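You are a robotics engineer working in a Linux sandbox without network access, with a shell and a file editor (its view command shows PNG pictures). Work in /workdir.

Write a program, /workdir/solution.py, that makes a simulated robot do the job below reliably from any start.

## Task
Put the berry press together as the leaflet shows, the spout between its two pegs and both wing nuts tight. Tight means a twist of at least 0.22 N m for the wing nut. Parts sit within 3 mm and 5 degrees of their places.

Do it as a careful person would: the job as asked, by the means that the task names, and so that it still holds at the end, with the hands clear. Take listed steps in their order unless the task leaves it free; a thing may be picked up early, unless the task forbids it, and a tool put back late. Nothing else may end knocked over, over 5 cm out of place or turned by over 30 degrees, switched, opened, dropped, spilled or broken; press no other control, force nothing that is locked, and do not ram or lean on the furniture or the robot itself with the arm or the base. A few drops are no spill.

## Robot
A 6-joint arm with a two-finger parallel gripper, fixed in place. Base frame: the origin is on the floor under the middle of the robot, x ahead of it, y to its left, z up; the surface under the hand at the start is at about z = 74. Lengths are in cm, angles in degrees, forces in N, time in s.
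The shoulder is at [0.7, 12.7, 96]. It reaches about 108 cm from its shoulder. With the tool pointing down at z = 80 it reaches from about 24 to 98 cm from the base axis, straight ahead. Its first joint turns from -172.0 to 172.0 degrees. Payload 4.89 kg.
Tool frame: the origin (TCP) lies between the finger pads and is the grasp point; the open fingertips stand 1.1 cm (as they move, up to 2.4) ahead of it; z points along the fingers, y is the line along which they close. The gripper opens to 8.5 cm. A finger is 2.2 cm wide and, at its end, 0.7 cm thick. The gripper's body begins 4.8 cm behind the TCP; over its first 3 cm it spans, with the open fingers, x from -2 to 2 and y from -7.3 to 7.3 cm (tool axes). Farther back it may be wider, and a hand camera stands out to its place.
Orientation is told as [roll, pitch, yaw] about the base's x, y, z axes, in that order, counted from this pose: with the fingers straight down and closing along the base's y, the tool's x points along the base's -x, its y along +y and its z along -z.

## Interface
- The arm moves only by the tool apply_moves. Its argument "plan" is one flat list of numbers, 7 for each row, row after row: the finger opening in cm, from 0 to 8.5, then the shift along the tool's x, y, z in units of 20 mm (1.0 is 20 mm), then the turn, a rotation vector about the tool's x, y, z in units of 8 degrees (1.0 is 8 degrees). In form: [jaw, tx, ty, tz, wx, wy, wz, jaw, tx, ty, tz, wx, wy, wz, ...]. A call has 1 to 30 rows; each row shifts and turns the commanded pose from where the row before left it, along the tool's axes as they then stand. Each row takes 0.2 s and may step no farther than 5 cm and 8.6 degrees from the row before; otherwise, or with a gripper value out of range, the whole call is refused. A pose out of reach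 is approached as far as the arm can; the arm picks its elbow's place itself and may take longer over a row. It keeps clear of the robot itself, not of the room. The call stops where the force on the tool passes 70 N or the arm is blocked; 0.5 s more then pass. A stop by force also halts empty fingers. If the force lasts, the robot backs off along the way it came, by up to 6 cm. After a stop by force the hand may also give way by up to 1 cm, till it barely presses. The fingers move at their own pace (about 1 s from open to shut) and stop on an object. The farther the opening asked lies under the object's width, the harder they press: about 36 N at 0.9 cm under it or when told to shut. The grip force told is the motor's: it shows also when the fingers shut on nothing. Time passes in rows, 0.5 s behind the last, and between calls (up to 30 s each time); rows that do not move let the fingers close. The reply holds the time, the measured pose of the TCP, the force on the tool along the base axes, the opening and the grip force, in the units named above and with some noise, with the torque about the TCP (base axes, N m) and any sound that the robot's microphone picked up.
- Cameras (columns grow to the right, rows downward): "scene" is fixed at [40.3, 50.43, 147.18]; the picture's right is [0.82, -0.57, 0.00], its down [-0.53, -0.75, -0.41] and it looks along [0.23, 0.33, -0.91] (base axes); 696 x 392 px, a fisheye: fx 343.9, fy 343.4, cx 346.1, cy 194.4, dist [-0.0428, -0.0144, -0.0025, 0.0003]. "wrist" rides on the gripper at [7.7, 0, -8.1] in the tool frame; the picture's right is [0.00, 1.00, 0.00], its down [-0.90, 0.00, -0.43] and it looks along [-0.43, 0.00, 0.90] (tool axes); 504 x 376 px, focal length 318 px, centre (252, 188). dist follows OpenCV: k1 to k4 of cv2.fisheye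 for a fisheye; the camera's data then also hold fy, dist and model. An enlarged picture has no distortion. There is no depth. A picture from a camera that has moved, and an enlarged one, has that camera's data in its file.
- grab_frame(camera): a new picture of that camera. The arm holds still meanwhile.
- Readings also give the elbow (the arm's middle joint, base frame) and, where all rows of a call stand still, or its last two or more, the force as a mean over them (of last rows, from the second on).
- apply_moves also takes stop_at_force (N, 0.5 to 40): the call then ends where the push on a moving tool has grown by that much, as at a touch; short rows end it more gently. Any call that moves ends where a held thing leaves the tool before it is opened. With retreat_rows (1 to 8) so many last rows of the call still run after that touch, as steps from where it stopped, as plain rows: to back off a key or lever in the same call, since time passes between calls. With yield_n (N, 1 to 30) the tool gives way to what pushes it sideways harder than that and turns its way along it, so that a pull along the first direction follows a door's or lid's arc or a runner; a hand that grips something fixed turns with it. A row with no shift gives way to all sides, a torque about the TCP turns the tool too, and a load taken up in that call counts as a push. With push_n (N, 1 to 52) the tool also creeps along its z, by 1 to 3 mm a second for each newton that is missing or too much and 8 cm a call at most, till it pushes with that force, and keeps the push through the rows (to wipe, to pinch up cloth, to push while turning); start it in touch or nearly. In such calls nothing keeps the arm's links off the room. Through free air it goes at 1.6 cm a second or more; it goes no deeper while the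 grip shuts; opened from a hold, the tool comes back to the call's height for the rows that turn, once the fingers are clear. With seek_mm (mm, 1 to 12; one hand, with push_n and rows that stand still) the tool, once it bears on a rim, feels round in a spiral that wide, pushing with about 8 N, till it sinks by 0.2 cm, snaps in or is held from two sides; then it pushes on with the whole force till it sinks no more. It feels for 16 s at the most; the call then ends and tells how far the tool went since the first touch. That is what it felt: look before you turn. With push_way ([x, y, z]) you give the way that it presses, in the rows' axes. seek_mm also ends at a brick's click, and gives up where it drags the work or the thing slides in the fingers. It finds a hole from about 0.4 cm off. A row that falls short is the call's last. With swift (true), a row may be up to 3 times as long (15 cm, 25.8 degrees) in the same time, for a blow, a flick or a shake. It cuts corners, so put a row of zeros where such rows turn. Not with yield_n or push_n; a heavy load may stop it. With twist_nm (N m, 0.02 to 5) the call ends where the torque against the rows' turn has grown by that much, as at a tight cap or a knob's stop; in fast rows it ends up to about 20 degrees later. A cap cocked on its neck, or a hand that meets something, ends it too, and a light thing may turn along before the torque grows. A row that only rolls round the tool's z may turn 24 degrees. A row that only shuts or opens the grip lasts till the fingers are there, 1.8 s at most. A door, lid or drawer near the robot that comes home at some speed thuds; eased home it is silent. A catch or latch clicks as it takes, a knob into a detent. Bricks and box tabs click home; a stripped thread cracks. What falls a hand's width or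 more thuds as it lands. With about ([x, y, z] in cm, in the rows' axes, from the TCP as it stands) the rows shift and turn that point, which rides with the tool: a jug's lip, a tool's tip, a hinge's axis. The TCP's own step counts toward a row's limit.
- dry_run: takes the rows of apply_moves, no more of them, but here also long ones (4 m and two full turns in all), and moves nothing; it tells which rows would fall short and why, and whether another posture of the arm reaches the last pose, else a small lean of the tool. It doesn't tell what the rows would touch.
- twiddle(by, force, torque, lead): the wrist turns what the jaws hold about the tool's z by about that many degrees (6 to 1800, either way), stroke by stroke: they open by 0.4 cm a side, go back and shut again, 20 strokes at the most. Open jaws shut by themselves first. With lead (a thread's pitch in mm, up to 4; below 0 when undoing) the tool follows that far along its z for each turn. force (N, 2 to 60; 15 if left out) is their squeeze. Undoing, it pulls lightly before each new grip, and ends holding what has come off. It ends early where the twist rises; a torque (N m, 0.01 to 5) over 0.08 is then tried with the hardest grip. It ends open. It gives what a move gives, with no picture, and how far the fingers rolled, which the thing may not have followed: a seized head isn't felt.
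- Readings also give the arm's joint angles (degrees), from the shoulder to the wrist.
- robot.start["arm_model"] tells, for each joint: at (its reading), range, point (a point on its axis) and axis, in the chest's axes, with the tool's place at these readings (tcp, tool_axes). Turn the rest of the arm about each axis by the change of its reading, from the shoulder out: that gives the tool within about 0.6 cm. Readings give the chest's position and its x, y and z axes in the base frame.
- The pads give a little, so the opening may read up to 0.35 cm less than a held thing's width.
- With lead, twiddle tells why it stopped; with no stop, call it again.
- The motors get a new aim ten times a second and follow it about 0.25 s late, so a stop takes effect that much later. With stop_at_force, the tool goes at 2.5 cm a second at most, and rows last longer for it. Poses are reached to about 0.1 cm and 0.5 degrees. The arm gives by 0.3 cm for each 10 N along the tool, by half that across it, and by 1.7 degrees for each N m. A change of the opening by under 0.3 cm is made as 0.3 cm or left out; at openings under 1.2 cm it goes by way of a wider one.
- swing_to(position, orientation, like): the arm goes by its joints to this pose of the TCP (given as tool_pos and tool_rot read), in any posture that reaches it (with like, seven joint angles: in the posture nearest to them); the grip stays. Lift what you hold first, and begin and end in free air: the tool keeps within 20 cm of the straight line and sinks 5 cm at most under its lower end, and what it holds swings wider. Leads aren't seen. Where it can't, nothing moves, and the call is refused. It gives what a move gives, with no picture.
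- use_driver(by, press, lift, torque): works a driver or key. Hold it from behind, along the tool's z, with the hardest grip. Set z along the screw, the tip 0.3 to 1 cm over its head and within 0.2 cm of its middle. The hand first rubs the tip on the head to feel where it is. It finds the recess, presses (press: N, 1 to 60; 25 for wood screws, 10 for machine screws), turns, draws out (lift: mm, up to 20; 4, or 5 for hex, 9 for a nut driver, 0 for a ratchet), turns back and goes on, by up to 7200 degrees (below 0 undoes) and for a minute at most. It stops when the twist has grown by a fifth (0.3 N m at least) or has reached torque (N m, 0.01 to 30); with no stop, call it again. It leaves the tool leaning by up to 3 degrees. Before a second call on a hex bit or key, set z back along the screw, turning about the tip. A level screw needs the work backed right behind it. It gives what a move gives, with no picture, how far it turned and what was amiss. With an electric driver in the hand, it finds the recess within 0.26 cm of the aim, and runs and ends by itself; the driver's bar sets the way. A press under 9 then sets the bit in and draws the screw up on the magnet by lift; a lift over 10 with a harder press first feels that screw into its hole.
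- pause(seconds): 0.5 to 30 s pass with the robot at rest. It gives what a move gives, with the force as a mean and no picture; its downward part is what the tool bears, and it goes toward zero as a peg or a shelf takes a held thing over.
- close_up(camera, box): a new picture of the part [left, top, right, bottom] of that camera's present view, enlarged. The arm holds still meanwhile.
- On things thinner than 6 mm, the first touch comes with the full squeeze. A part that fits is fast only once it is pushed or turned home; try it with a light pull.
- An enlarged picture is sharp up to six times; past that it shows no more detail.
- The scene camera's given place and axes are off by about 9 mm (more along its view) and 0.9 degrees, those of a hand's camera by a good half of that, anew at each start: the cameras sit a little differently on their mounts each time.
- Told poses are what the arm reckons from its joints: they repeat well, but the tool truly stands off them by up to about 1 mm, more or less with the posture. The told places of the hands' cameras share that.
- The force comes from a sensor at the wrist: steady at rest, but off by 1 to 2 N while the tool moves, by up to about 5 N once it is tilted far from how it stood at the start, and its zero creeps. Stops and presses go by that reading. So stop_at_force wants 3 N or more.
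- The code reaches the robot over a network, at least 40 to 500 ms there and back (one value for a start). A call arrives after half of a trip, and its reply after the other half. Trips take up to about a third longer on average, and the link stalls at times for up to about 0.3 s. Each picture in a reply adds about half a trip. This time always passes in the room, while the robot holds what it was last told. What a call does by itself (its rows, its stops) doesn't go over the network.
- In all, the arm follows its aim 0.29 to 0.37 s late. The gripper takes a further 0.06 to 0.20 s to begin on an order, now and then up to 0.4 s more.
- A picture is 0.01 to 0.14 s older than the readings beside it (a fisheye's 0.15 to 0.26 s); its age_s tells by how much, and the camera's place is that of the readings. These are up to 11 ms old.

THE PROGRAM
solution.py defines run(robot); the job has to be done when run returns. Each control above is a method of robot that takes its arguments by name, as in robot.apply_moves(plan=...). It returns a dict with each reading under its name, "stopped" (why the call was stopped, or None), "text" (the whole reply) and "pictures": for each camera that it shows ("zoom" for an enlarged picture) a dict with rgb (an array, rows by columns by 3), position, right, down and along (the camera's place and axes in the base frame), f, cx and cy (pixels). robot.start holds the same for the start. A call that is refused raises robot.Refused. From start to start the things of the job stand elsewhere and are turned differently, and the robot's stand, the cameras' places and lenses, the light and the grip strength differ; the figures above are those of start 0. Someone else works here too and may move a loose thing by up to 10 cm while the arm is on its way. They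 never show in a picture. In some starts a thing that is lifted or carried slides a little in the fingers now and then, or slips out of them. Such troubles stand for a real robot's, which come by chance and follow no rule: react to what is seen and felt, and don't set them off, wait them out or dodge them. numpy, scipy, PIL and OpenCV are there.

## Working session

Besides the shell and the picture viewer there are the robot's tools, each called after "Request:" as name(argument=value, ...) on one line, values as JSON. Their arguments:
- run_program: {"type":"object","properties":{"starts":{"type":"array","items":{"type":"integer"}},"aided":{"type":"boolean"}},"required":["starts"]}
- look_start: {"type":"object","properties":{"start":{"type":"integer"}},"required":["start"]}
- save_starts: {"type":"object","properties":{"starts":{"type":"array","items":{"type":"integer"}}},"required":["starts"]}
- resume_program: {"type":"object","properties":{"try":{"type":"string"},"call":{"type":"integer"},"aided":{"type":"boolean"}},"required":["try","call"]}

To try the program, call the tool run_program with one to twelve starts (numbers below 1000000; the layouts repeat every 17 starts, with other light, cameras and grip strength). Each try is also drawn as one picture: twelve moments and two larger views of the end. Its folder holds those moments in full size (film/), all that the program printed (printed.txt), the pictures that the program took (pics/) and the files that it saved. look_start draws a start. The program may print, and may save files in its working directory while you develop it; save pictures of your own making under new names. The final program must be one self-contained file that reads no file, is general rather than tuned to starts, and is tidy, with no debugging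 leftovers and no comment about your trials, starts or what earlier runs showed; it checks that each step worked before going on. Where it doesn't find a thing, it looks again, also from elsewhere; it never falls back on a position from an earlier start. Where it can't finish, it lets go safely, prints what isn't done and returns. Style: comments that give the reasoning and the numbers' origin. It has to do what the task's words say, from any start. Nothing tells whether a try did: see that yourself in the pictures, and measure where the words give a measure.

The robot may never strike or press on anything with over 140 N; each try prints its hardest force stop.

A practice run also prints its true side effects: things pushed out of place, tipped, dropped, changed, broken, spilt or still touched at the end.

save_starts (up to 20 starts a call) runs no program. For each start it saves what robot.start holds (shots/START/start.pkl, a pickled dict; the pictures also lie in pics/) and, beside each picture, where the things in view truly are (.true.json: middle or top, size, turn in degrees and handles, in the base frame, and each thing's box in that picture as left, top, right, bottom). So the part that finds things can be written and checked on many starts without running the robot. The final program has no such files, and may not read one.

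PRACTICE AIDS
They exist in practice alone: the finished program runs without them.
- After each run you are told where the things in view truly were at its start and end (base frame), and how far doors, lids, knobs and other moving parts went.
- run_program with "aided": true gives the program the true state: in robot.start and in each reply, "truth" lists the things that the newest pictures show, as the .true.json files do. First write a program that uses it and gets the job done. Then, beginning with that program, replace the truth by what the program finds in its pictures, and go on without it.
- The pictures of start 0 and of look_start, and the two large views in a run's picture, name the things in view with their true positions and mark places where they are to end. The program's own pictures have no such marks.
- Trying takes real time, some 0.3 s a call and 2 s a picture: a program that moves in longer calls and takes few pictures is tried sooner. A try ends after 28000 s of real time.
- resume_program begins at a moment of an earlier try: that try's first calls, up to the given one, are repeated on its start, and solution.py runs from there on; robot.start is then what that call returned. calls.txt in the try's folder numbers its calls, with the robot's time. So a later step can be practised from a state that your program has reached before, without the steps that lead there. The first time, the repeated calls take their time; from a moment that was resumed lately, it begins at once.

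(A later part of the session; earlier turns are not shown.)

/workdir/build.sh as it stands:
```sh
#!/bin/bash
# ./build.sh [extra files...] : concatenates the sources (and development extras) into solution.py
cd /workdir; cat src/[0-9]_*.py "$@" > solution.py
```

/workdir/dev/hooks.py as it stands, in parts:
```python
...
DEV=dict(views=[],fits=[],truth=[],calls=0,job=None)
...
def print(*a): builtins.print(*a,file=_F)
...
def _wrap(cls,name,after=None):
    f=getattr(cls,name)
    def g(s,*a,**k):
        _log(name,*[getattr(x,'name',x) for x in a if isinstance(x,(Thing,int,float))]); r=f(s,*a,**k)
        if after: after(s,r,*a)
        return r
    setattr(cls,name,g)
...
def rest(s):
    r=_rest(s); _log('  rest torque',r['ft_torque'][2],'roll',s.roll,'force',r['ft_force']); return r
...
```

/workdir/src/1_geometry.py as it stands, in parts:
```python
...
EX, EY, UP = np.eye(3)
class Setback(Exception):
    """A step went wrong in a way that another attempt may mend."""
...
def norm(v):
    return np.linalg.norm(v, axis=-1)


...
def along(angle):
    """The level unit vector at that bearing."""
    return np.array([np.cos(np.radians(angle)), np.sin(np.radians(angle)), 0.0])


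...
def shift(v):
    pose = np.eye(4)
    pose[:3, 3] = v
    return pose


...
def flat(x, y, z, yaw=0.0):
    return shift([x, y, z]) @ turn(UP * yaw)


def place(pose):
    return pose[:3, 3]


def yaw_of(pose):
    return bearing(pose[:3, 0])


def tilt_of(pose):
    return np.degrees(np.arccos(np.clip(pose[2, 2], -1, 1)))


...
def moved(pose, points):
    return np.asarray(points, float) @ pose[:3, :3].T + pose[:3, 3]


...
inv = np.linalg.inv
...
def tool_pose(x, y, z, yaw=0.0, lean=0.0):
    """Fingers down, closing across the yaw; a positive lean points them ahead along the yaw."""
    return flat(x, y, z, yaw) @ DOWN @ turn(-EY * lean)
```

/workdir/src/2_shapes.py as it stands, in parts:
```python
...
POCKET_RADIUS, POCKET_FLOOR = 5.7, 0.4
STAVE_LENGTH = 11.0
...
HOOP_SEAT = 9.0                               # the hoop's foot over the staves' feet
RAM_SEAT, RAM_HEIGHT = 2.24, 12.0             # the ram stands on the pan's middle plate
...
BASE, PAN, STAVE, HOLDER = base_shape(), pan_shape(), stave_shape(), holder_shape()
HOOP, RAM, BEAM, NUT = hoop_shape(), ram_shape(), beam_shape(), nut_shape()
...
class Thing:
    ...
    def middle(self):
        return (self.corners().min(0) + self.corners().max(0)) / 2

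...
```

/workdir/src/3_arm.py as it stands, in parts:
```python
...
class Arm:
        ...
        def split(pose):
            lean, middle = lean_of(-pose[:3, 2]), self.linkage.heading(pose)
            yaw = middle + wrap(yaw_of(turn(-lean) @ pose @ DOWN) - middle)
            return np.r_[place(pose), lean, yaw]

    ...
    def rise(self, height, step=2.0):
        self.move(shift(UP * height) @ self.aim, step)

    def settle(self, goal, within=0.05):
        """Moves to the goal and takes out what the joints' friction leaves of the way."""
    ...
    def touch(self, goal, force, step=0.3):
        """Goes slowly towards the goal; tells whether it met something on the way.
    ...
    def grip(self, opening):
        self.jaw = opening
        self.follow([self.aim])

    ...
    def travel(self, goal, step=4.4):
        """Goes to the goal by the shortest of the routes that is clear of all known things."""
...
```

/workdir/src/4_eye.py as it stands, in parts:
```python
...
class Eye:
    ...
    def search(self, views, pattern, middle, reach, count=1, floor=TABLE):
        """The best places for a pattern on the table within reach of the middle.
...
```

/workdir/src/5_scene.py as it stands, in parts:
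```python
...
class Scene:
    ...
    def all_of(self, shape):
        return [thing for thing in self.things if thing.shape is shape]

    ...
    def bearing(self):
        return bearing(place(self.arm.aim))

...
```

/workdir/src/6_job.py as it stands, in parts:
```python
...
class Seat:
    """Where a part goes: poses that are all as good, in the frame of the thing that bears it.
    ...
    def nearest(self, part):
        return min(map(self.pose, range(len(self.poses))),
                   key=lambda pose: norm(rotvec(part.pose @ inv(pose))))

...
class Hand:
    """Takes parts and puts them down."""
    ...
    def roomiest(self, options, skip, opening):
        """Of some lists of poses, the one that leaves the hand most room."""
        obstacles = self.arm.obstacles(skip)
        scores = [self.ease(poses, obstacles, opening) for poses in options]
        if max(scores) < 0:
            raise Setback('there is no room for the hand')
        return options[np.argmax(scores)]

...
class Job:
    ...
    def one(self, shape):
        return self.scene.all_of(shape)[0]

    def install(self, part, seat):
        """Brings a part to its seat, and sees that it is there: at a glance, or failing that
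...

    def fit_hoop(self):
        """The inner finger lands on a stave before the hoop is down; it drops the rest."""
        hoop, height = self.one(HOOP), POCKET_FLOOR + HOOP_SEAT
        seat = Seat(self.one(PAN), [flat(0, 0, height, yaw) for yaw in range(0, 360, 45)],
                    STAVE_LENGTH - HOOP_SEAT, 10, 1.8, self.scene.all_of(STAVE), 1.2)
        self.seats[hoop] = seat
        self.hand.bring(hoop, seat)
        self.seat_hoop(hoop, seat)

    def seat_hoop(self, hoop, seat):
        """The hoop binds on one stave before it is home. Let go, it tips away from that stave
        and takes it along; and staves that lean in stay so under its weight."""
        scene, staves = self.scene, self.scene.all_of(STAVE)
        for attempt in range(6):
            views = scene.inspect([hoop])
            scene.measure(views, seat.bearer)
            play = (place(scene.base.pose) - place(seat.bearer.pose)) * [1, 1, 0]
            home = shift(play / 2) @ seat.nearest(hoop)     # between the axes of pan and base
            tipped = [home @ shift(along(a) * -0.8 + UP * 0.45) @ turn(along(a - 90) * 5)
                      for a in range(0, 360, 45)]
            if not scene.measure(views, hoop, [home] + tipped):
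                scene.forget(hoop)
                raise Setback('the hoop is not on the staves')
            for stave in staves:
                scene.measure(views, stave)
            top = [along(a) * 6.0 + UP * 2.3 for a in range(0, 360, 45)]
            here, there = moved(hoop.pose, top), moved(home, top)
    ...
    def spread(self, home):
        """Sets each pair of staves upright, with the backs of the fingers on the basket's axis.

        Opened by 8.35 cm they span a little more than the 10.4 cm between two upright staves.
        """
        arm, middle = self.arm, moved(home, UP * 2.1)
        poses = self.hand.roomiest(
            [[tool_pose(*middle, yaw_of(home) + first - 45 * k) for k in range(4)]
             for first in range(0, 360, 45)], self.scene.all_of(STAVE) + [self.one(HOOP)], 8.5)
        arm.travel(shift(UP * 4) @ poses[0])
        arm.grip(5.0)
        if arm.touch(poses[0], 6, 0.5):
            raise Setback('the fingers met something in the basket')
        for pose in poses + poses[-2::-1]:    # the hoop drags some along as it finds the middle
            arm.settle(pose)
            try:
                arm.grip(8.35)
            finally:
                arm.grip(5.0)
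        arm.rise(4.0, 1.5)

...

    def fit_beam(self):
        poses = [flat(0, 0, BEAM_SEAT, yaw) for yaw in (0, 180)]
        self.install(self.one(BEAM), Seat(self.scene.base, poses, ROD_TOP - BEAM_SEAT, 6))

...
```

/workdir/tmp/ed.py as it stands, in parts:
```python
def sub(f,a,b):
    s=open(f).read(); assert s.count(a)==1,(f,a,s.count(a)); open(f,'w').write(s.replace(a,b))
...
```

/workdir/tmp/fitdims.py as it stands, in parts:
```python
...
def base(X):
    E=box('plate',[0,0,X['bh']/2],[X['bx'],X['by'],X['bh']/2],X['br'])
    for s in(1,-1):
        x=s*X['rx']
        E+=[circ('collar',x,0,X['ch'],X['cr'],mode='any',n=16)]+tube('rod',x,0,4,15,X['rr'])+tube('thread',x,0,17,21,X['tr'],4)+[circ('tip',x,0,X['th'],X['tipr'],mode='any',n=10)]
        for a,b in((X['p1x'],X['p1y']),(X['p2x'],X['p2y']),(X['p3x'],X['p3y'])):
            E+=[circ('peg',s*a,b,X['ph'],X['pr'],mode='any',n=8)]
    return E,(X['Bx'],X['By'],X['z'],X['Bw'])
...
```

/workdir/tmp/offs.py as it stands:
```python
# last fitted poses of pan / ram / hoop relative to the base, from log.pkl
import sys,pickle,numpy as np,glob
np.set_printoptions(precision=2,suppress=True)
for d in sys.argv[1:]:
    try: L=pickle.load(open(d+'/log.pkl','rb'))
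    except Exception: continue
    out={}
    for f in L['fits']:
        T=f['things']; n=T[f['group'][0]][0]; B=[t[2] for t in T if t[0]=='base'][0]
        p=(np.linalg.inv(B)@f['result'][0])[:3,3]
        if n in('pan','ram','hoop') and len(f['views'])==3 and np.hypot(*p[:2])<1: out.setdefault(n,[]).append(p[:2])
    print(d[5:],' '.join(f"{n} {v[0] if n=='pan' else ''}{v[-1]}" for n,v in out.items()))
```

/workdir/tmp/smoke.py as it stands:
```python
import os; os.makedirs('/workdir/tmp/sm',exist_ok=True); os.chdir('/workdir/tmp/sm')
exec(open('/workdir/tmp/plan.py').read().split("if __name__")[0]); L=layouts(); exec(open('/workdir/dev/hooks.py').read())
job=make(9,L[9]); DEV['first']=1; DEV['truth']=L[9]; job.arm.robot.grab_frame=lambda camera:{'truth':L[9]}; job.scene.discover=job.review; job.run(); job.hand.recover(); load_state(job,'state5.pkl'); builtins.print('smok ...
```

```bash
cd /workdir && cat tmp/ed.py && cat > tmp/e1.py <<'E'
from ed import *
sub(J,'''    def fit_hoop(self):
        """The inner finger lands on a stave before the hoop is down; it drops the rest."""
        hoop, height = self.one(HOOP), POCKET_FLOOR + HOOP_SEAT
        seat = Seat(self.one(PAN), [flat(0, 0, height, yaw) for yaw in range(0, 360, 45)],
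                    STAVE_LENGTH - HOOP_SEAT, 10, 1.8, self.scene.all_of(STAVE), 1.2)
''','''    def on_axis(self, height, step):
        """Poses over the pan, halfway to the base's axis: the pegs give it 0.2 cm of play."""
        x, y, _ = place(inv(self.one(PAN).pose) @ self.scene.base.pose) / 2
        return [flat(x, y, height, yaw) for yaw in range(0, 360, step)]

    def fit_hoop(self):
        """The inner finger lands on a stave before the hoop is down; it sinks the rest."""
        hoop = self.one(HOOP)
        seat = Seat(self.one(PAN), self.on_axis(POCKET_FLOOR + HOOP_SEAT, 45),
                    STAVE_LENGTH - HOOP_SEAT, 10, 1.8, self.scene.all_of(STAVE), 1.2)
''')
sub(J,'''            play = (place(scene.base.pose) - place(seat.bearer.pose)) * [1, 1, 0]
            home = shift(play / 2) @ seat.nearest(hoop)     # between the axes of pan and base
''','''            seat.poses = self.on_axis(POCKET_FLOOR + HOOP_SEAT, 45)
            home = seat.nearest(hoop)
''')
s=open(J).read()
a=s.index("        arm, middle = self.arm, moved(home, UP * 2.1)"); b=s.index("    def fit_beam(self):")
s=s[:a]+'''        middle, turning = moved(home, UP * 2.1), (0, 45, 90, 135, 90, 45, 0)
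        rounds = [[tool_pose(*middle, yaw_of(home) + first - angle) for angle in turning]
                  for first in range(0, 360, 45)]
        self.work_in_basket(rounds, 5.0, 8.35)

    def work_in_basket(self, rounds, idle, busy):
        """Lowers the fingers into the basket at the idle opening. At each pose of the handiest
        of the rounds, they go to the busy opening and back."""
        arm, inner = self.arm, [part for part in self.scene.press if part is not self.scene.base]
        poses = self.hand.roomiest(rounds, inner, max(idle, busy))
        arm.travel(shift(UP * 5) @ poses[0])
        arm.grip(idle)
        if arm.touch(poses[0], 6, 0.5):
            raise Setback('the fingers met something in the basket')
        for pose in poses:
            arm.settle(pose)
            try:
                arm.grip(busy)
            finally:
                arm.grip(idle)
        arm.rise(5.0, 1.5)

    def fit_ram(self):
        """The ram has 0.3 cm of play in the basket. Where it has come to stand well aside, the
        fingers shut on its stem once more, and so push it to the middle."""
        ram, seat = self.one(RAM), Seat(self.one(PAN), self.on_axis(RAM_SEAT, 30), 9.5, 6, play=0.7)
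        for attempt in range(4):
            self.install(ram, seat)
            miss = seat.miss(ram)
            if norm(miss) < 0.14 + 0.03 * attempt:
                return
            stem = moved(seat.pose(), UP * (RAM_HEIGHT - 1.2))
            self.work_in_basket([[tool_pose(*stem, bearing(miss) + side)] for side in (90, -90)],
                                5.0, 0.0)
        raise Setback('the ram does not stand in the middle')

'''+s[b:]
s=s.replace('''        Opened by 8.35 cm they span a little more than the 10.4 cm between two upright staves.
''','''        Opened by 8.35 cm they span a little more than the 10.4 cm between two upright staves.
        They go round and back again, since the hoop drags some along as it finds the middle.
''')
open(J,'w').write(s)
E
cd tmp && python3 e1.py; cd ..; ./build.sh dev/hooks.py && python3 tmp/smoke.py | tail -2
```

```text
def sub(f,a,b):
    s=open(f).read(); assert s.count(a)==1,(f,a,s.count(a)); open(f,'w').write(s.replace(a,b))
def cut(f,a,z,b):
    """replace from a up to (not including) z"""
    s=open(f).read(); assert s.count(a)==1,(f,a,s.count(a)); i=s.index(a); j=s.index(z,i) if z else len(s); open(f,'w').write(s[:i]+b+s[j:])
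G,H,A,E,S,J=('/workdir/src/'+n+'.py' for n in '1_geometry 2_shapes 3_arm 4_eye 5_scene 6_job'.split())
smoke ok 4490
```

```bash
cd /workdir/tmp && python3 - <<'E'
from ed import *
sub(J,"            if norm(miss) < 0.14 + 0.03 * attempt:","            if max(norm(miss[:2]), tilt_of(ram.pose) / 20) < 0.14 + 0.03 * attempt:")
E
cd ..; cat > dev/exp.py <<'E'
_put=Hand.put
def put(s,seat,index):
    if s.arm.held.shape is RAM and seat.bearer.name!='table':
        import copy; seat=copy.copy(seat); a=DEV['calls']*37.0; seat.poses=[shift(along(a)*0.22)@p for p in seat.poses]
    return _put(s,seat,index)
Hand.put=put
_wrap(Job,'work_in_basket')
E
./build.sh dev/hooks.py dev/exp.py && python3 tmp/smoke.py | tail -2
```

```text
smoke ok 4490
```

Request:
run_program(starts=[31,20,24,33], aided=true)

```text
start 31: the program ran to its end; ended at 2698 s after 1337 calls; force stops 0; side effects: none; picture: runs/072_start31/film.png
truly, at the start (base frame, cm): juice pan middle [95.8, 27.5, 75.4], turned -43.0 degrees; press stave middle [36.8, 51.5, 80.3], turned 60.0 degrees; press stave middle [41.1, 49.0, 80.3], turned 60.0 degrees; press stave middle [45.5, 46.5, 80.3], turned 60.0 degrees; press stave middle [49.8, 44.1, 80.3], turned 60.0 degrees; press stave middle [40.2, 57.4, 80.3], turned 60.0 degrees; press stave middle [44.5, 54.9, 80.3], turned 60.0 degrees; press stave middle [48.9, 52.4, 80.3], turned 60.0 degrees; press stave middle [53.2, 50.0, 80.3], turned 60.0 degrees; basket hoop middle [61.6, 62.8, 75.1], turned 153.0 degrees; press ram middle [45.7, 76.7, 80.0], turned -116.0 degrees; press beam middle [98.1, 11.2, 75.1], turned 47.0 degrees; wing nut middle [81.4, -12.2, 75.2], turned 131.0 degrees; wing nut middle [108.5, 5.1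, 75.2], turned -55.0 degrees
truly, at the end (base frame, cm): juice pan middle [67.9, 34.7, 78.0], turned -45.0 degrees; press stave middle [65.2, 31.9, 82.5], turned 135.0 degrees; press stave middle [63.5, 36.0, 82.5], turned -90.0 degrees; press stave middle [74.9, 36.1, 82.5], turned -89.0 degrees; press stave middle [65.1, 40.0, 82.5], turned -134.0 degrees; press stave middle [69.2, 30.3, 82.5], turned 1.0 degrees; press stave middle [69.2, 41.7, 82.5], turned 1.0 degrees; press stave middle [73.2, 40.1, 82.5], turned -44.0 degrees; press stave middle [73.3, 31.9, 82.5], turned 45.0 degrees; basket hoop middle [69.2, 36.0, 87.1], turned 90.0 degrees; press ram middle [69.1, 35.9, 84.8], turned -160.0 degrees; press beam middle [69.3, 36.1, 91.9], turned -45.0 degrees; wing nut middle [61.9, 43.4, 94.1], turned 96.0 degrees; wing nut middle [76.6, 28.7, 94.3], turned 144.0 degrees; berry press base middle [69.3, 36.1, 84.8], turned -45.0 degrees

start 20: the program ran to its end; ended at 1803 s after 1037 calls; force stops 0; side effects: none; picture: runs/072_start20/film.png
truly, at the start (base frame, cm): juice pan middle [89.5, 33.6, 75.4], turned -20.0 degrees; press stave middle [33.9, 63.0, 80.3], turned 19.0 degrees; press stave middle [35.5, 58.2, 80.3], turned 19.0 degrees; press stave middle [37.1, 53.5, 80.3], turned 19.0 degrees; press stave middle [38.7, 48.7, 80.3], turned 19.0 degrees; press stave middle [40.3, 65.1, 80.3], turned 19.0 degrees; press stave middle [41.9, 60.4, 80.3], turned 19.0 degrees; press stave middle [43.5, 55.7, 80.3], turned 19.0 degrees; press stave middle [45.1, 50.9, 80.3], turned 19.0 degrees; basket hoop middle [52.4, 76.5, 75.1], turned 159.0 degrees; press ram middle [36.1, 88.3, 80.0], turned 48.0 degrees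; press beam middle [73.1, 11.9, 75.1], turned 84.0 degrees; wing nut middle [95.9, 2.3, 75.2], turned 45.0 degrees; wing nut middle [102.1, 13.0, 75.2], turned 167.0 degrees; berry press base middle [62.2, 43.1, 84.8], turned -45.0 degrees; stave holder middle [39.5, 56.9, 75.4], turned -71.0 degrees
truly, at the end (base frame, cm): juice pan middle [61.0, 41.9, 78.0], turned -45.0 degrees; press stave middle [58.3, 39.1, 82.5], turned 134.0 degrees; press stave middle [56.6, 43.1, 82.5], turned -91.0 degrees; press stave middle [68.0, 43.1, 82.5], turned 90.0 degrees; press stave middle [58.2, 47.2, 82.5], turned -135.0 degrees; press stave middle [62.2, 37.5, 82.5], turned -180.0 degrees; press stave middle [62.3, 48.9, 82.5], turned 0.0 degrees; press stave middle [66.4, 47.1, 82.5], turned 135.0 degrees; press stave middle [66.3, 39.1, 82.5], turned -135.0 degrees; basket hoop middle [62.3, 43.2, 87.1], turned 90.0 degrees; press ram middle [62.1, 43.3, 84.8], turned 3.0 degrees; press beam middle [62.3, 43.2, 91.9], turned -45.0 degrees; wing nut middle [69.6, 35.8, 94.2], turned -79.0 degrees; wing nut middle [54.9, 50.5, 94.2], turned -70.0 degrees; berry press base middle [62.2, 43.1, 84.8], turned -45.0 degrees

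start 24: the program ran to its end; ended at 1687 s after 1002 calls; force stops 0; side effects: none; picture: runs/072_start24/film.png
truly, at the start (base frame, cm): juice pan middle [72.6, 18.5, 75.4], turned -41.0 degrees; press stave middle [20.6, 48.7, 80.3], turned 46.0 degrees; press stave middle [24.3, 45.3, 80.3], turned 46.0 degrees; press stave middle [27.9, 41.8, 80.3], turned 46.0 degrees; press stave middle [31.5, 38.4, 80.3], turned 46.0 degrees; press stave middle [25.3, 53.6, 80.3], turned 46.0 degrees; press stave middle [28.9, 50.2, 80.3], turned 46.0 degrees; press stave middle [32.6, 46.8, 80.3], turned 46.0 degrees; press stave middle [36.2, 43.3, 80.3], turned 46.0 degrees; basket hoop middle [46.7, 61.0, 75.1], turned 97.0 degrees; press ram middle [36.8, 78.5, 80.0], turned 151.0 degrees; press beam middle [82.3, 10.2, 75.1], turned 46.0 degrees; wing nut middle [73.5, -7.8, 75.2], turned -164.0 degrees; wing nut middle [98.9, 13.0, 75.2], turned 37.0 degrees; berry press base middle [55.2, 36.1, 84.8], turned -45.0 degrees
truly, at the end (base frame, cm): juice pan middle [53.8, 34.7, 78.0], turned -45.0 degrees; press stave middle [51.1, 32.0, 82.5], turned 135.0 degrees; press stave middle [49.4, 36.1, 82.5], turned 91.0 degrees; press stave middle [60.8, 36.0, 82.5], turned -91.0 degrees; press stave middle [51.1, 40.0, 82.5], turned -135.0 degrees; press stave middle [55.1, 30.3, 82.5], turned 0.0 degrees; press stave middle [55.2, 41.7, 82.5], turned 179.0 degrees; press stave middle [59.2, 40.0, 82.5], turned -46.0 degrees; press stave middle [59.2, 32.0, 82.5], turned -135.0 degrees; basket hoop middle [55.2, 36.1, 87.2], turned 46.0 degrees; press ram middle [55.1, 36.0, 84.8], turned 106.0 degrees; press beam middle [55.2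, 36.1, 91.9], turned -45.0 degrees; wing nut middle [47.8, 43.4, 94.2], turned 24.0 degrees; wing nut middle [62.5, 28.7, 94.2], turned 1.0 degrees; berry press base middle [55.2, 36.1, 84.8], turned -45.0 degrees; leaflet middle [85.0, 51.8, 87.3], turned -43.0 degrees

start 33: the program ran to its end; ended at 1570 s after 898 calls; force stops 0; side effects: none; picture: runs/072_start33/film.png
truly, at the start (base frame, cm): juice pan middle [74.5, 8.5, 75.4], turned -47.0 degrees; press stave middle [27.6, 39.7, 80.3], turned 59.0 degrees; press stave middle [31.9, 37.1, 80.3], turned 59.0 degrees; press stave middle [36.1, 34.5, 80.3], turned 59.0 degrees; press stave middle [40.4, 31.9, 80.3], turned 59.0 degrees; press stave middle [31.1, 45.5, 80.3], turned 59.0 degrees; press stave middle [35.4, 42.9, 80.3], turned 59.0 degrees; press stave middle [39.7, 40.3, 80.3], turned 59.0 degrees; press stave middle [43.9, 37.7, 80.3], turned 59.0 degrees; basket hoop middle [51.1, 53.6, 75.1], turned -61.0 degrees; press ram middle [40.5, 68.8, 80.0], turned -62.0 degrees; press beam middle [90.9, 7.2, 75.1], turned 44.0 degrees; wing nut middle [80.1, -18.9, 75.2], turned 108.0 degrees; wing nut middle [95.9, -1.6, 75.2], turned 102.0 degrees; berry press base middle [62.2, 29.0, 84.8], turned -45.0 degrees
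truly, at the end (base frame, cm): juice pan middle [60.9, 27.6, 78.0], turned -46.0 degrees; press stave middle [58.1, 24.9, 82.5], turned 135.0 degrees; press stave middle [56.5, 29.0, 82.5], turned 89.0 degrees; press stave middle [67.9, 28.8, 82.5], turned -91.0 degrees; press stave middle [58.2, 33.0, 82.5], turned -135.0 degrees; press stave middle [62.2, 23.1, 82.5], turned -1.0 degrees; press stave middle [62.4, 34.5, 82.5], turned 180.0 degrees; press stave middle [66.3, 32.8, 82.5], turned -45.0 degrees; press stave middle [66.3, 24.8, 82.5], turned -135.0 degrees; basket hoop middle [62.1, 28.9, 87.1], turned -90.0 degrees; press ram middle [62.2, 28.9, 84.8], turned -107.0 degrees; press beam middle [62.2, 28.9, 91.9], turned -45.0 degrees; wing nut middle [54.8, 36.3, 94.1], turned 178.0 degrees; wing nut middle [69.6, 21.6, 94.2], turned 50.0 degrees; berry press base middle [62.2, 29.0, 84.8], turned -45.0 degrees; leaflet middle [85.5, 50.5, 87.3], turned -41.0 degrees
```

```bash
cd /workdir && for k in 31 20 24 33; do echo "== $k"; grep -n "Setback\|short of" runs/072_start$k/dev.txt | cut -c1-100; awk '/STEP 11/,/STEP 12/' runs/072_start$k/dev.txt | grep "placed\|work_in\|TRUE" | sed 's/hoop([^)]*)//; s/ s0.*//' | cut -c1-130; done; python3 tmp/offs.py runs/072_start*; cat sb.sh hs.sh
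```

```text
== 31
23:Setback: the pan slipped out of the fingers.
64:Setback: the pan slipped out of the fingers.
193:Setback: the base is not where it was.
246:Setback: the pan slipped out of the fingers.
359:Setback: the stave slipped out of the fingers.
407:Setback: the stave slipped out of the fingers.
[905 1846s v175] TRUE  pan(0.04,-0.09,0.05 w-0 t0) ram(0.12,-0.26,0.03 w0 t0)
[905 1846s v175]   placed? ram True [-0.09 -0.22 -0.12] 0.3
[905 1846s v175] work_in_basket 5.0 0.0
[925 1880s v178] TRUE  pan(0.02,-0.10,0.05 w-0 t0) ram(0.02,-0.20,0.03 w0 t0)
[925 1880s v178]   placed? ram True [-0.01 -0.07 -0.15] 0.2
== 20
64:Setback: the stave slipped out of the fingers.
[649 1132s v99] TRUE  pan(-0.00,0.03,0.03 w0 t0) ram(-0.21,0.00,0.01 w-0 t0)
[649 1132s v99]   placed? ram True [-0.09  0.09 -0.05] 0.1
== 24
[612 1017s v87] TRUE  pan(0.02,-0.15,-0.00 w0 t0) ram(-0.26,-0.11,-0.02 w-0 t0)
[612 1017s v87]   placed? ram True [-0.21  0.13 -0.09] 0.1
[612 1017s v87] work_in_basket 5.0 0.0
[630 1050s v90] TRUE  pan(0.01,-0.15,0.00 w0 t0) ram(0.01,-0.11,-0.02 w0 t0)
[630 1050s v90]   placed? ram True [-0.02 -0.   -0.07] 0.0
== 33
[488 843s v81] TRUE  pan(-0.02,-0.08,0.03 w-1 t0) ram(0.19,0.03,0.01 w0 t0)
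[488 843s v81]   placed? ram True [ 0.24 -0.18 -0.05] 0.1
[488 843s v81] work_in_basket 5.0 0.0
[508 874s v84] TRUE  pan(-0.03,-0.07,0.04 w-1 t0) ram(-0.03,-0.03,0.02 w-0 t0)
[508 874s v84]   placed? ram True [ 0.03  0.   -0.05] 0.1
072_start20 pan [0.   0.03][0.01 0.03] hoop [0.01 0.06] ram [-0.17 -0.  ]
072_start24 pan [ 0.01 -0.14][ 0.03 -0.12] hoop [-0.   -0.02] ram [ 0.   -0.07]
072_start31 pan [-0.02  0.04][ 0.02 -0.15] hoop [-0.05 -0.13] ram [-0.   -0.19]
072_start33 pan [-0.01  0.01][ 0.12 -0.08] hoop [ 0.05 -0.12] ram [ 0.02 -0.04]
#!/bin/bash
# ./sb.sh RUN [regex]: setbacks with their context
grep -E "Setback|SLIP|AROUND|CRASH|Error|Not |short|The press|make_handy|park${2:+|$2}" /workdir/runs/$1/dev.txt | sed -E 's/ +/ /g; s/np.float64//g' | cut -c1-${W:-170}
#!/bin/bash
for d in "$@"; do echo -n "$d: "; awk '/STEP 10 /,/STEP 11 /' /workdir/runs/$d/dev.txt | grep -oE "TRUE.*hoop\([^)]*\)|press_down|spread|Setback.*|CRASH.*|force \[[^]]*\]" | sed -E 's/TRUE.*hoop//; s/press_down/P/; s/spread/S/' | tr '\n' ' '; echo; done
```

```bash
cd /workdir && awk '/STEP 1 /,/STEP 2 /' runs/072_start31/dev.txt | grep -v "  fit[0-9]* pan.*" | sed -E 's/ +/ /g; s/np.float64//g' | cut -c1-190; sed -n 186,193p runs/072_start31/dev.txt | cut -c1-170
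```

```text
[57 102s v17] ==== STEP 1 fit_pan
[57 102s v17] locate pan
[62 121s v19] take pan
[74 144s v20] grip (2.12, 40, 8) cost 1.4 at [96.5 21.1 81.6]
[74 144s v20] put 0
[74 144s v20] aim_at 0
[76 144s v20] > stopped in row 5: the held thing left the tool [94.49, 20.66, 87.71] [-0.7, -0.3, -0.7] -0.02 0.0
[76 146s v20] SLIP pan [94.9 28.4 74. ] tool [94.49, 20.66, 87.71]
Setback: the pan slipped out of the fingers.
[76 146s v20] recover
[78 146s v20] AROUND [('pan', 95.2, 27.0, 75.4, -40.0, 0)]
[78 146s v20] locate base
[88 166s v23] fit10 base 0.86 by [ 0. -0.01 -0.04] [ 0. 0. -0.1] err(-0.11,-0.02,-0.04 w-0.0 t0.0/0)
[88 166s v23] locate pan
[97 183s v26] locate_fallen pan
[106 200s v29] fallen? True [96.2 28.4 74. ] err(-0.12,-0.04,0.06 w0.6 t0.2/0)
[106 200s v29] take pan
[117 236s v30] grip (2.12, 40, 8) cost 1.4 at [96.2 20.6 81.7]
[117 236s v30] put 0
[117 236s v30] aim_at 0
[119 236s v30] > stopped in row 30: the held thing left the tool [68.55, 28.32, 99.4] [-1.3, -0.6, -0.6] -0.04 0.0
[119 244s v30] SLIP pan [69.2 36.1 74. ] tool [68.55, 28.32, 99.4]
Setback: the pan slipped out of the fingers.
[119 244s v30] recover
[121 244s v30] AROUND [('pan', 63.1, 18.9, 77.5, -19.0, 12)]
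[121 244s v30] locate base
[131 261s v33] fit38 base 0.83 by [-0.01 -0.01 -0.01] [0. 0. 0.] err(-0.12,-0.03,-0.05 w-0.0 t0.0/0)
[131 261s v33] locate pan
[140 277s v36] locate_fallen pan
[149 295s v39] fallen? False [63.4 20.9 74.4] err(-0.26,0.25,-1.69 w0.2 t3.2/12)
[149 295s v39] locate_fallen pan
[159 332s v42] fallen? False [69.2 36.1 74.1] err(4.82,15.95,-2.02 w-25.8 t0.5/12)
[159 332s v42] survey 15
[163 351s v42] DRY would fall short: row 10, 11, 12, 13 (row 10: the arm would meet the robot's body; short by 3.0 cm and 4.0 degrees; another posture of the arm reaches the last pose)
[164 351s v42] DRY would fall short: row 10, 11, 12, 13 (row 10: the arm would meet the robot's body; short by 3.0 cm and 4.0 degrees; another posture of the arm reaches the last pose)
[200 406s v54] locate_fallen pan
[209 432s v57] fallen? False [64.2 20.7 74.3] err(0.31,0.15,-1.75 w-6.0 t2.4/12)
[209 432s v57] locate_fallen pan
[218 464s v60] fallen? True [63.6 20.9 76.5] err(-0.13,0.03,0.05 w-0.3 t12.4/12)
[218 464s v60] take pan
[229 501s v61] grip (2.12, 0, 0) cost 0.0 at [66.1 27.4 85.6]
[229 501s v61] put 0
[229 501s v61] aim_at 0
[234 510s v63] fit145 base 0.00 by [0. 0. 0.] [ 0. 0. -0.] err(-0.12,-0.03,-0.05 w-0.0 t0.0/0)
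[234 510s v63] fit146 base 0.00 by [0. 0. 0.] [ 0. 0. -0.] err(-0.12,-0.03,-0.05 w-0.0 t0.0/0)
Setback: the base is not where it was.
[234 510s v63] recover
[234 510s v63] park
[234 510s v63] put 2
[234 510s v63] aim_at 2
[239 526s v65] load [-0.8, -0.8, -3.8] 28.5 2.16
[244 532s v65] > stopped in row 9: FORCE [80.12, 18.32, 77.53] [-1.1, -1.1, -1.8] -0.01 2.12
[248 539s v65] AROUND []
[248 539s v65] locate base
[259 562s v68] fit149 base 0.86 by [ 0.01 0. -0. ] [ 0. 0. -0.] err(-0.11,-0.03,-0.05 w-0.0 t0.0/0)
[259 562s v68] locate pan
[268 579s v71] locate_fallen pan
[277 596s v74] fallen? True [87.3 20.4 74.1] err(-0.14,0.04,0.08 w-0.3 t0.4/0)
[277 596s v74] take pan
[290 638s v75] grip (2.12, 0, 0) cost 0.0 at [79.8 18.3 81.5]
[290 638s v75] put 0
[290 638s v75] aim_at 0
[293 646s v75] > stopped in row 14: the held thing left the tool [74.47, 41.32, 102.53] [-0.3, -0.8, 1.0] 0.0 0.0
[293 650s v75] SLIP pan [69.1 35.7 74. ] tool [74.47, 41.32, 102.53]
Setback: the pan slipped out of the fingers.
[293 650s v75] recover
[295 650s v75] AROUND [('pan', 73.1, 37.0, 79.3, -30.0, 7)]
[295 650s v75] locate base
[305 667s v78] fit182 base 0.76 by [ 0. -0. 0.] [0. 0. 0.] err(-0.10,-0.03,-0.05 w0.0 t0.0/0)
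[305 667s v78] locate pan
[314 683s v81] locate_fallen pan
[323 704s v84] fallen? True [73.9 38.7 77.8] err(-0.14,0.01,-0.23 w0.8 t5.7/7)
[323 704s v84] take pan
[334 746s v85] grip (2.12, 18, 0) cost 0.0 at [77.6 45. 86. ]
[334 746s v85] put 0
[334 746s v85] aim_at 0
[338 752s v87] fit214 base 0.94 by [ 0.03 0.02 -0. ] [0. 0. 0.] err(-0.08,-0.01,-0.05 w0.0 t0.0/0)
[341 756s v89] fit217 base 0.93 by [0. 0.01 0. ] [ 0. 0. -0.] err(-0.08,-0.00,-0.05 w-0.0 t0.0/0)
[341 756s v89] load [-0.4, -0.7, -2.9] 28.3 2.09
[346 762s v89] > stopped in row 9: FORCE [74.47, 41.38, 80.15] [-1.1, -1.4, -1.2] 0.07 2.09
[348 769s v89] inspect
[359 796s v92] fit218 base 0.81 by [-0.04 -0.05 -0.01] [0. 0. 0.] err(-0.11,-0.05,-0.06 w0.0 t0.0/0)
[359 796s v92] TRUE pan(0.04,-0.06,0.04 w-0 t0)
[359 796s v92] placed? pan True [-0.15 -0.05 0.05] 0.3
[359 796s v92] ==== STEP 2 fit_stave 0
[229 501s v61]   grip (2.12, 0, 0) cost 0.0 at [66.1 27.4 85.6]
[229 501s v61] put 0
[229 501s v61] aim_at 0
[234 510s v63]   fit143 pan 0.89 by [-0.01 -0.26  0.06] [-0.3  0.   0.2] err(-0.10,0.07,0.09 w0.2 t0.4/1)
[234 510s v63]   fit144 pan 0.89 by [-0.02 -0.   -0.01] [-0.  -0.  -0.2] err(-0.10,0.08,0.08 w0.0 t0.4/1)
[234 510s v63]   fit145 base 0.00 by [0. 0. 0.] [ 0.  0. -0.] err(-0.12,-0.03,-0.05 w-0.0 t0.0/0)
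[234 510s v63]   fit146 base 0.00 by [0. 0. 0.] [ 0.  0. -0.] err(-0.12,-0.03,-0.05 w-0.0 t0.0/0)
Setback: the base is not where it was.
```

```bash
cd /workdir && cat > tmp/trk.py <<'E'
import sys,re,collections
R=collections.defaultdict(list)
for d in sys.argv[1:]:
    step=None; inaim=False; cur=None
    for l in open(d+'/dev.txt'):
        m=re.search(r'==== STEP (\d+) (\w+)',l)
        if m: step=m[2]
        if '] aim_at' in l: inaim=True; seen={}
        m=re.search(r' v(\d+)\]   fit\d+ (base|pan)\+? ([\d.]+)',l)
        if inaim and m and not(step=='fit_pan' and m[2]=='pan'): seen[m[1]]=max(seen.get(m[1],0),float(m[3]))
        if inaim and ('  load' in l or 'Setback' in l): inaim=False; R[step]+=list(seen.values())
for k,v in R.items(): print(k,len(v),sorted(v)[:14])
E
python3 tmp/trk.py runs/059_start* runs/06[7-8]_start* runs/072_start*; sed -n '352,420p' runs/072_start31/dev.txt | grep -v "  fit" | sed -E 's/ +/ /g; s/np.float64//g' | cut -c1-170;  ./sb.sh 072_start20 "fallen"
```

```text
fit_pan 31 [0, 0.69, 0.71, 0.72, 0.73, 0.74, 0.75, 0.75, 0.77, 0.78, 0.79, 0.79, 0.8, 0.81]
fit_stave 133 [0.8, 0.81, 0.82, 0.82, 0.82, 0.83, 0.83, 0.84, 0.84, 0.84, 0.84, 0.84, 0.84, 0.84]
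fit_hoop 13 [0.85, 0.87, 0.89, 0.9, 0.9, 0.91, 0.91, 0.92, 0.92, 0.93, 0.94, 0.94, 0.95]
fit_ram 14 [0.77, 0.8, 0.8, 0.81, 0.82, 0.82, 0.82, 0.82, 0.82, 0.82, 0.83, 0.84, 0.85, 0.86]
fit_beam 15 [0.65, 0.66, 0.66, 0.77, 0.77, 0.77, 0.78, 0.79, 0.82, 0.82, 0.83, 0.84, 0.87, 0.9]
fit_nut 23 [0.69, 0.69, 0.71, 0.73, 0.74, 0.75, 0.76, 0.77, 0.79, 0.81, 0.82, 0.83, 0.86, 0.86]
g 0 []
[460 996s v110] placed? stave True [ 0.02 0.03 -0. ] 0.3
[460 996s v110] ==== STEP 6 fit_stave 135
[460 996s v110] take stave
[472 1020s v111] > stopped in row 7: the held thing left the tool [44.38, 54.76, 89.99] [-1.5, -0.9, 0.5] 0.0 0.0
[472 1022s v111] SLIP stave [44.3 54.8 74. ] tool [44.38, 54.76, 89.99]
Setback: the stave slipped out of the fingers.
[472 1022s v111] recover
[474 1022s v111] AROUND [('holder', 45.0, 50.7, 75.4, -30.0, 0), ('stave', 36.8, 51.5, 80.3, 60.0, 0), ('stave', 40.2, 57.4, 80.3, 60.0, 0), ('stave', 41.1, 49.0, 80.3, 6
[474 1022s v111] locate base
[484 1042s v114] locate stave holder
[488 1046s v116] locate stave
[497 1063s v119] locate_fallen stave
[506 1081s v122] fallen? True [44.3 54.8 74.7] err(-0.10,-0.03,-0.09 w0.4 t0.2/0)
[506 1081s v122] take stave
[518 1106s v123] grip (1.0, 18, -15) cost 0.9 at [44.4 55. 90. ]
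[518 1106s v123] put 0
[518 1106s v123] aim_at 0
[523 1118s v125] load [-0.6, -1.3, 2.0] 28.8 1.01
[528 1124s v125] > stopped in row 12: FORCE [69.27, 41.64, 88.21] [-0.8, -1.1, 2.2] -0.02 1.01
[531 1131s v126] placed? stave True [-0.01 0.03 -0. ] 0.1
[531 1131s v126] ==== STEP 7 fit_stave 225
[531 1131s v126] take stave
[543 1152s v127] > stopped in row 6: the held thing left the tool [41.05, 48.89, 89.68] [-1.3, -1.1, 0.3] 0.02 0.0
[543 1154s v127] SLIP stave [41. 48.9 74. ] tool [41.05, 48.89, 89.68]
Setback: the stave slipped out of the fingers.
[543 1154s v127] recover
[545 1154s v127] AROUND [('holder', 45.0, 50.7, 75.4, -30.0, 0), ('stave', 36.8, 51.5, 80.3, 60.0, 0), ('stave', 40.2, 57.4, 80.3, 60.0, 0), ('stave', 41.0, 49.0, 80.3, 6
[545 1154s v127] locate base
[555 1174s v130] locate stave holder
[559 1179s v132] locate stave
[568 1195s v135] locate_fallen stave
[158 282s v36] SLIP stave [43.6 55.6 74. ] tool [43.64, 55.63, 89.97]
Setback: the stave slipped out of the fingers.
[160 282s v36] AROUND [('holder', 39.5, 56.9, 75.4, -71.0, 0), ('stave', 35.5, 58.2, 80.3, 19.0, 0), ('stave', 37.1, 53.5, 80.3, 19.0, 0), ('stave', 41.9, 60.4, 80.3, 19.
[183 314s v44] locate_fallen stave
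[192 329s v47] fallen? True [43.5 55.6 74.9] err(0.04,-0.03,0.08 w-0.6 t0.5/0)
The press is together and both wing nuts are tight.
```

```bash
cd /workdir && for d in runs/04[1-9]_start* runs/05[0-9]_start* runs/06[0-9]_start* runs/07[0-2]_start*; do [ -f $d/dev.txt ] && awk -v d=${d#runs/} '/DROP/{drop=1} /\] take/{st="take"} /aim_at/{st="aim"} / load /{st="put"} /SLIP/{ if(!drop) {sub(/.*SLIP/,""); print d, st, $0}; drop=0}' $d/dev.txt; done | sed -E 's/ +/ /g; s/\[[^]]*\] tool//' ; cat > tmp/slides.py <<'E'
import sys,re
for d in sys.argv[1:]:
    out=[];n=0; L=open(d+'/dev.txt').read().split('\n')
    for i,l in enumerate(L):
        if '] aim_at' in l:
            for k in L[i+1:i+6]:
                m=re.search(r'fit\d+ ([a-z ]+) ([\d.]+) by \[(.*?)\] \[(.*?)\]',k)
                if 'SLIP' in k or 'DROP' in k: break
                if m:
                    p=list(map(float,m[3].split())); r=list(map(float,m[4].split())); n+=1
                    if max(map(abs,p))>0.3 or max(map(abs,r))>3: out.append(f"{m[1]}{p}{r}")
                    break
    if out: print(d[5:],n,*out)
E
python3 tmp/slides.py runs/057_start* runs/059_start* runs/072_start*
```

```text
057_start0 aim ram  [41.97, 83.74, 103.97]
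057_start0 take wing nut  [90.7, 5.05, 80.75]
057_start10 take pan  [80.24, 6.79, 81.44]
057_start10 take wing nut  [92.86, -15.83, 80.72]
059_start14 aim beam  [92.25, 7.76, 91.39]
059_start14 aim wing nut  [100.88, 5.15, 101.76]
059_start4 aim ram  [46.83, 7.06, 103.94]
072_start20 take stave  [43.64, 55.63, 89.97]
072_start31 aim pan  [94.49, 20.66, 87.71]
072_start31 aim pan  [68.55, 28.32, 99.4]
072_start31 aim pan  [74.47, 41.32, 102.53]
072_start31 take stave  [44.38, 54.76, 89.99]
072_start31 take stave  [41.05, 48.89, 89.68]
057_start10 12 stave[-0.48, 0.01, 0.86][0.0, 4.4, 0.1] stave[0.04, -0.02, 0.34][-0.1, -0.5, -0.0] stave[-0.21, -0.06, 0.42][-0.1, 1.0, -0.0]
057_start12 11 stave[-0.29, 0.02, 0.48][0.2, 0.6, 0.1] stave[-0.22, -0.03, 0.61][-0.1, 0.5, -0.2] stave[0.03, -0.01, 0.48][0.1, 0.1, -0.0] stave[-0.09, -0.04, 0.54][-0.5, 2.8, -0.0]
057_start13 19 stave[-0.0, -0.01, 0.04][0.1, -3.7, 0.0] stave[0.13, -0.0, 1.2][-0.2, 1.5, -0.0]
057_start14 13 stave[-0.12, -0.03, 0.62][-0.3, 0.5, -0.0] stave[0.01, -0.01, 0.78][-0.5, 0.1, -0.0] stave[-0.14, -0.01, 0.59][0.1, 0.7, 0.0] stave[-0.25, -0.02, 0.52][0.0, -0.4, -0.0]
057_start16 14 stave[-0.64, -0.01, 0.91][-0.1, 3.0, -0.1]
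057_start4 4 stave[0.19, 0.06, 1.81][0.2, 1.5, 0.1]
057_start6 14 stave[-0.29, 0.03, 0.48][0.1, 1.3, 0.1]
059_start10 14 stave[-0.02, -0.03, -0.42][-0.0, -0.3, -0.0] ram[0.08, -0.02, -2.54][0.7, -1.5, -0.0]
059_start12 14 stave[0.01, -0.03, -0.39][-0.0, -0.2, 0.1] stave[0.01, -0.02, -1.29][-0.0, -0.1, -0.0]
059_start14 12 stave[-0.01, 0.04, -0.43][-0.1, -0.5, 0.0] stave[-0.0, 0.03, -0.4][-0.1, -0.0, 0.0] ram[-0.0, 0.04, -0.7][-0.1, -0.4, 0.0]
059_start15 14 stave[-0.02, -0.01, 0.44][-0.2, -1.3, -0.2]
059_start4 14 stave[-0.0, -0.01, -0.38][-0.1, -0.3, -0.0]
059_start8 14 stave[-0.01, 0.03, 0.46][-0.0, -1.8, 0.0]
072_start31 16 pan[0.01, -0.01, -0.66][-0.0, -0.4, -0.0]
```

```bash
cd /workdir && cat tmp/t_f.py; cat tmp/mv.py; python3 tmp/mv.py 3 0.8 072_start31:37 072_start31:38 072_start31:39; grep -n " v39\]   fit" runs/072_start31/dev.txt | head -16 | cut -c1-150
```

```text
# replays locate_fallen on logged close views, then plans make_handy: t_f.py RUN LASTVIEW
exec(open('/workdir/tmp/lg.py').read().split("if __name__")[0])
exec(open('/workdir/tmp/plan.py').read().split("from scipy.spatial")[1].split("if __name__")[0].join(["from scipy.spatial",""]))
for arg in sys.argv[1:]:
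    run,v,*far=arg.split(':'); v=int(v); L=Log(run); ks=[i for i,f in enumerate(L.d['fits']) if f['views'][-1]==v]; f,V,G=L.fit(ks[0],False); th=G[0]; th.handled=True; last=th.pose; hint=L.d['fits'][ks[1 if run<'068' else 0]]['starts'][0]
    k=int(run.split('start')[1])%17; job=make(k,layouts()[k]); sc=job.scene; sc.things[:]=L.eye.things; sc.base,sc.holder=sc.all_of(BASE)+sc.all_of(HOLDER); sc.press=[sc.base]
    fake=sc.eye; sc.eye=L.eye; sc.look_round=lambda *a:V; t0=time.time()
    T=[t for t in V[-1].truth if KINDS.get(t['name']) is th.shape]; t=min(T,key=lambda t:norm(th.middle()-t['centre'])-t['tilt']) if T else None
    if far: print('far',[(moved(p,np.vstack(th.shape.corners).mean(0)),round(tilt_of(p))) for p in sc.hints([L.view(int(far[0])-i) for i in range(3)],th,th.middle(),22)[:3]])
    th.pose=hint; ff=sc.fit_freely; sc.fit_freely=lambda *a:(lambda r:(print(arg,'support',round(r,2),len(a[2]),end=' '),r)[1])(ff(*a))
    ok=sc.locate_fallen(th); print(ok,th.middle(),round(tilt_of(th.pose)),t and (t['centre'],t['tilt']),f'{time.time()-t0:.0f}s'); sc.eye=fake
    if ok and tilt_of(th.pose)>25:
        t0=time.time(); grips=GRIPS[th.shape]+rescue_grips(th)
        for n,spots in enumerate(job.hand.free_spots(th)):
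            c=job.hand.choose(th,spots,grips); print('   level',n,len(spots.poses),len(grips),c and (round(c.score,1),c.grip.kind,round(c.grip.before,1)),f'{time.time()-t0:.0f}s')
            if c: break
exec(open('/workdir/tmp/lg.py').read().split("if __name__")[0])
# mv.py ncols scale run:view ...
I=[]; C={}
for a in sys.argv[3:]:
    r,k=a.split(':'); L=C.get(r) or C.setdefault(r,Log(r)); I.append(np.uint8(L.view(int(k)).image))
mont(I,int(sys.argv[1]),s=float(sys.argv[2]))
71:[149 295s v39]   fit39 pan 0.22 by [ 0.13  0.06 -0.05] [-0.4  1.1 -0.3] err(0.70,-0.95,-2.13 w18.7 t1.2/12)
72:[149 295s v39]   fit40 pan 0.24 by [0.08 0.06 0.08] [-0.2 -0.1 -0.6] err(0.33,-0.37,-2.00 w18.4 t0.2/12)
73:[149 295s v39]   fit41 pan 0.25 by [-0.01  0.03  0.07] [-0.2 -0.5 -0.2] err(0.32,-0.33,-1.97 w18.2 t0.8/12)
74:[149 295s v39]   fit42 pan 0.24 by [ 0.02 -0.01  0.09] [ 0.2 -0.   0.1] err(0.82,-0.32,-1.96 w33.6 t0.1/12)
75:[149 295s v39]   fit43 pan 0.25 by [0.04 0.03 0.04] [-0.3 -0.3  0.2] err(1.25,-0.09,-2.00 w48.6 t0.6/12)
76:[149 295s v39]   fit44 pan 0.26 by [-0.01  0.02  0.09] [-0.3 -0.2 -0.5] err(1.58,0.15,-1.95 w62.9 t0.5/12)
77:[149 295s v39]   fit45 pan 0.26 by [ 0.01 -0.01  0.09] [-0.3  0.1  0.7] err(1.92,0.52,-1.95 w79.1 t0.5/12)
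78:[149 295s v39]   fit46 pan 0.28 by [0.04 0.02 0.01] [0.1 2.4 0. ] err(2.07,1.00,-2.02 w93.5 t2.5/12)
79:[149 295s v39]   fit47 pan 0.30 by [0.02 0.   0.05] [0.1 0.2 0.2] err(2.15,1.43,-1.99 w108.7 t0.4/12)
80:[149 295s v39]   fit48 pan 0.33 by [-0.03  0.01  0.09] [ 0.3 -0.3 -0.2] err(2.10,1.85,-1.96 w123.2 t0.2/12)
81:[149 295s v39]   fit49 pan 0.37 by [ 0.04 -0.04  0.04] [-0.2  0.7 -0. ] err(1.93,2.37,-2.02 w138.4 t0.9/12)
82:[149 295s v39]   fit50 pan 0.37 by [ 0.02 -0.02  0.07] [-0.   0.7 -0.1] err(1.63,2.71,-1.99 w153.3 t0.9/12)
83:[149 295s v39]   fit51 pan 0.36 by [-0.01  0.02  0.08] [0.2 0.4 0.1] err(1.26,2.96,-1.97 w168.5 t0.7/12)
84:[149 295s v39]   fit52 pan 0.37 by [-0.01  0.01  0.06] [0.5 0.6 0.2] err(0.83,3.16,-1.99 w-176.4 t1.0/12)
85:[149 295s v39]   fit53 pan 0.36 by [ 0.01 -0.01  0.05] [0.4 0.6 0.1] err(0.36,3.25,-2.00 w-161.5 t0.9/12)
86:[149 295s v39]   fit54 pan 0.33 by [-0.01  0.02  0.11] [-0.4 -0.2 -0.6] err(-0.08,3.17,-1.94 w-147.2 t0.3/12)
```

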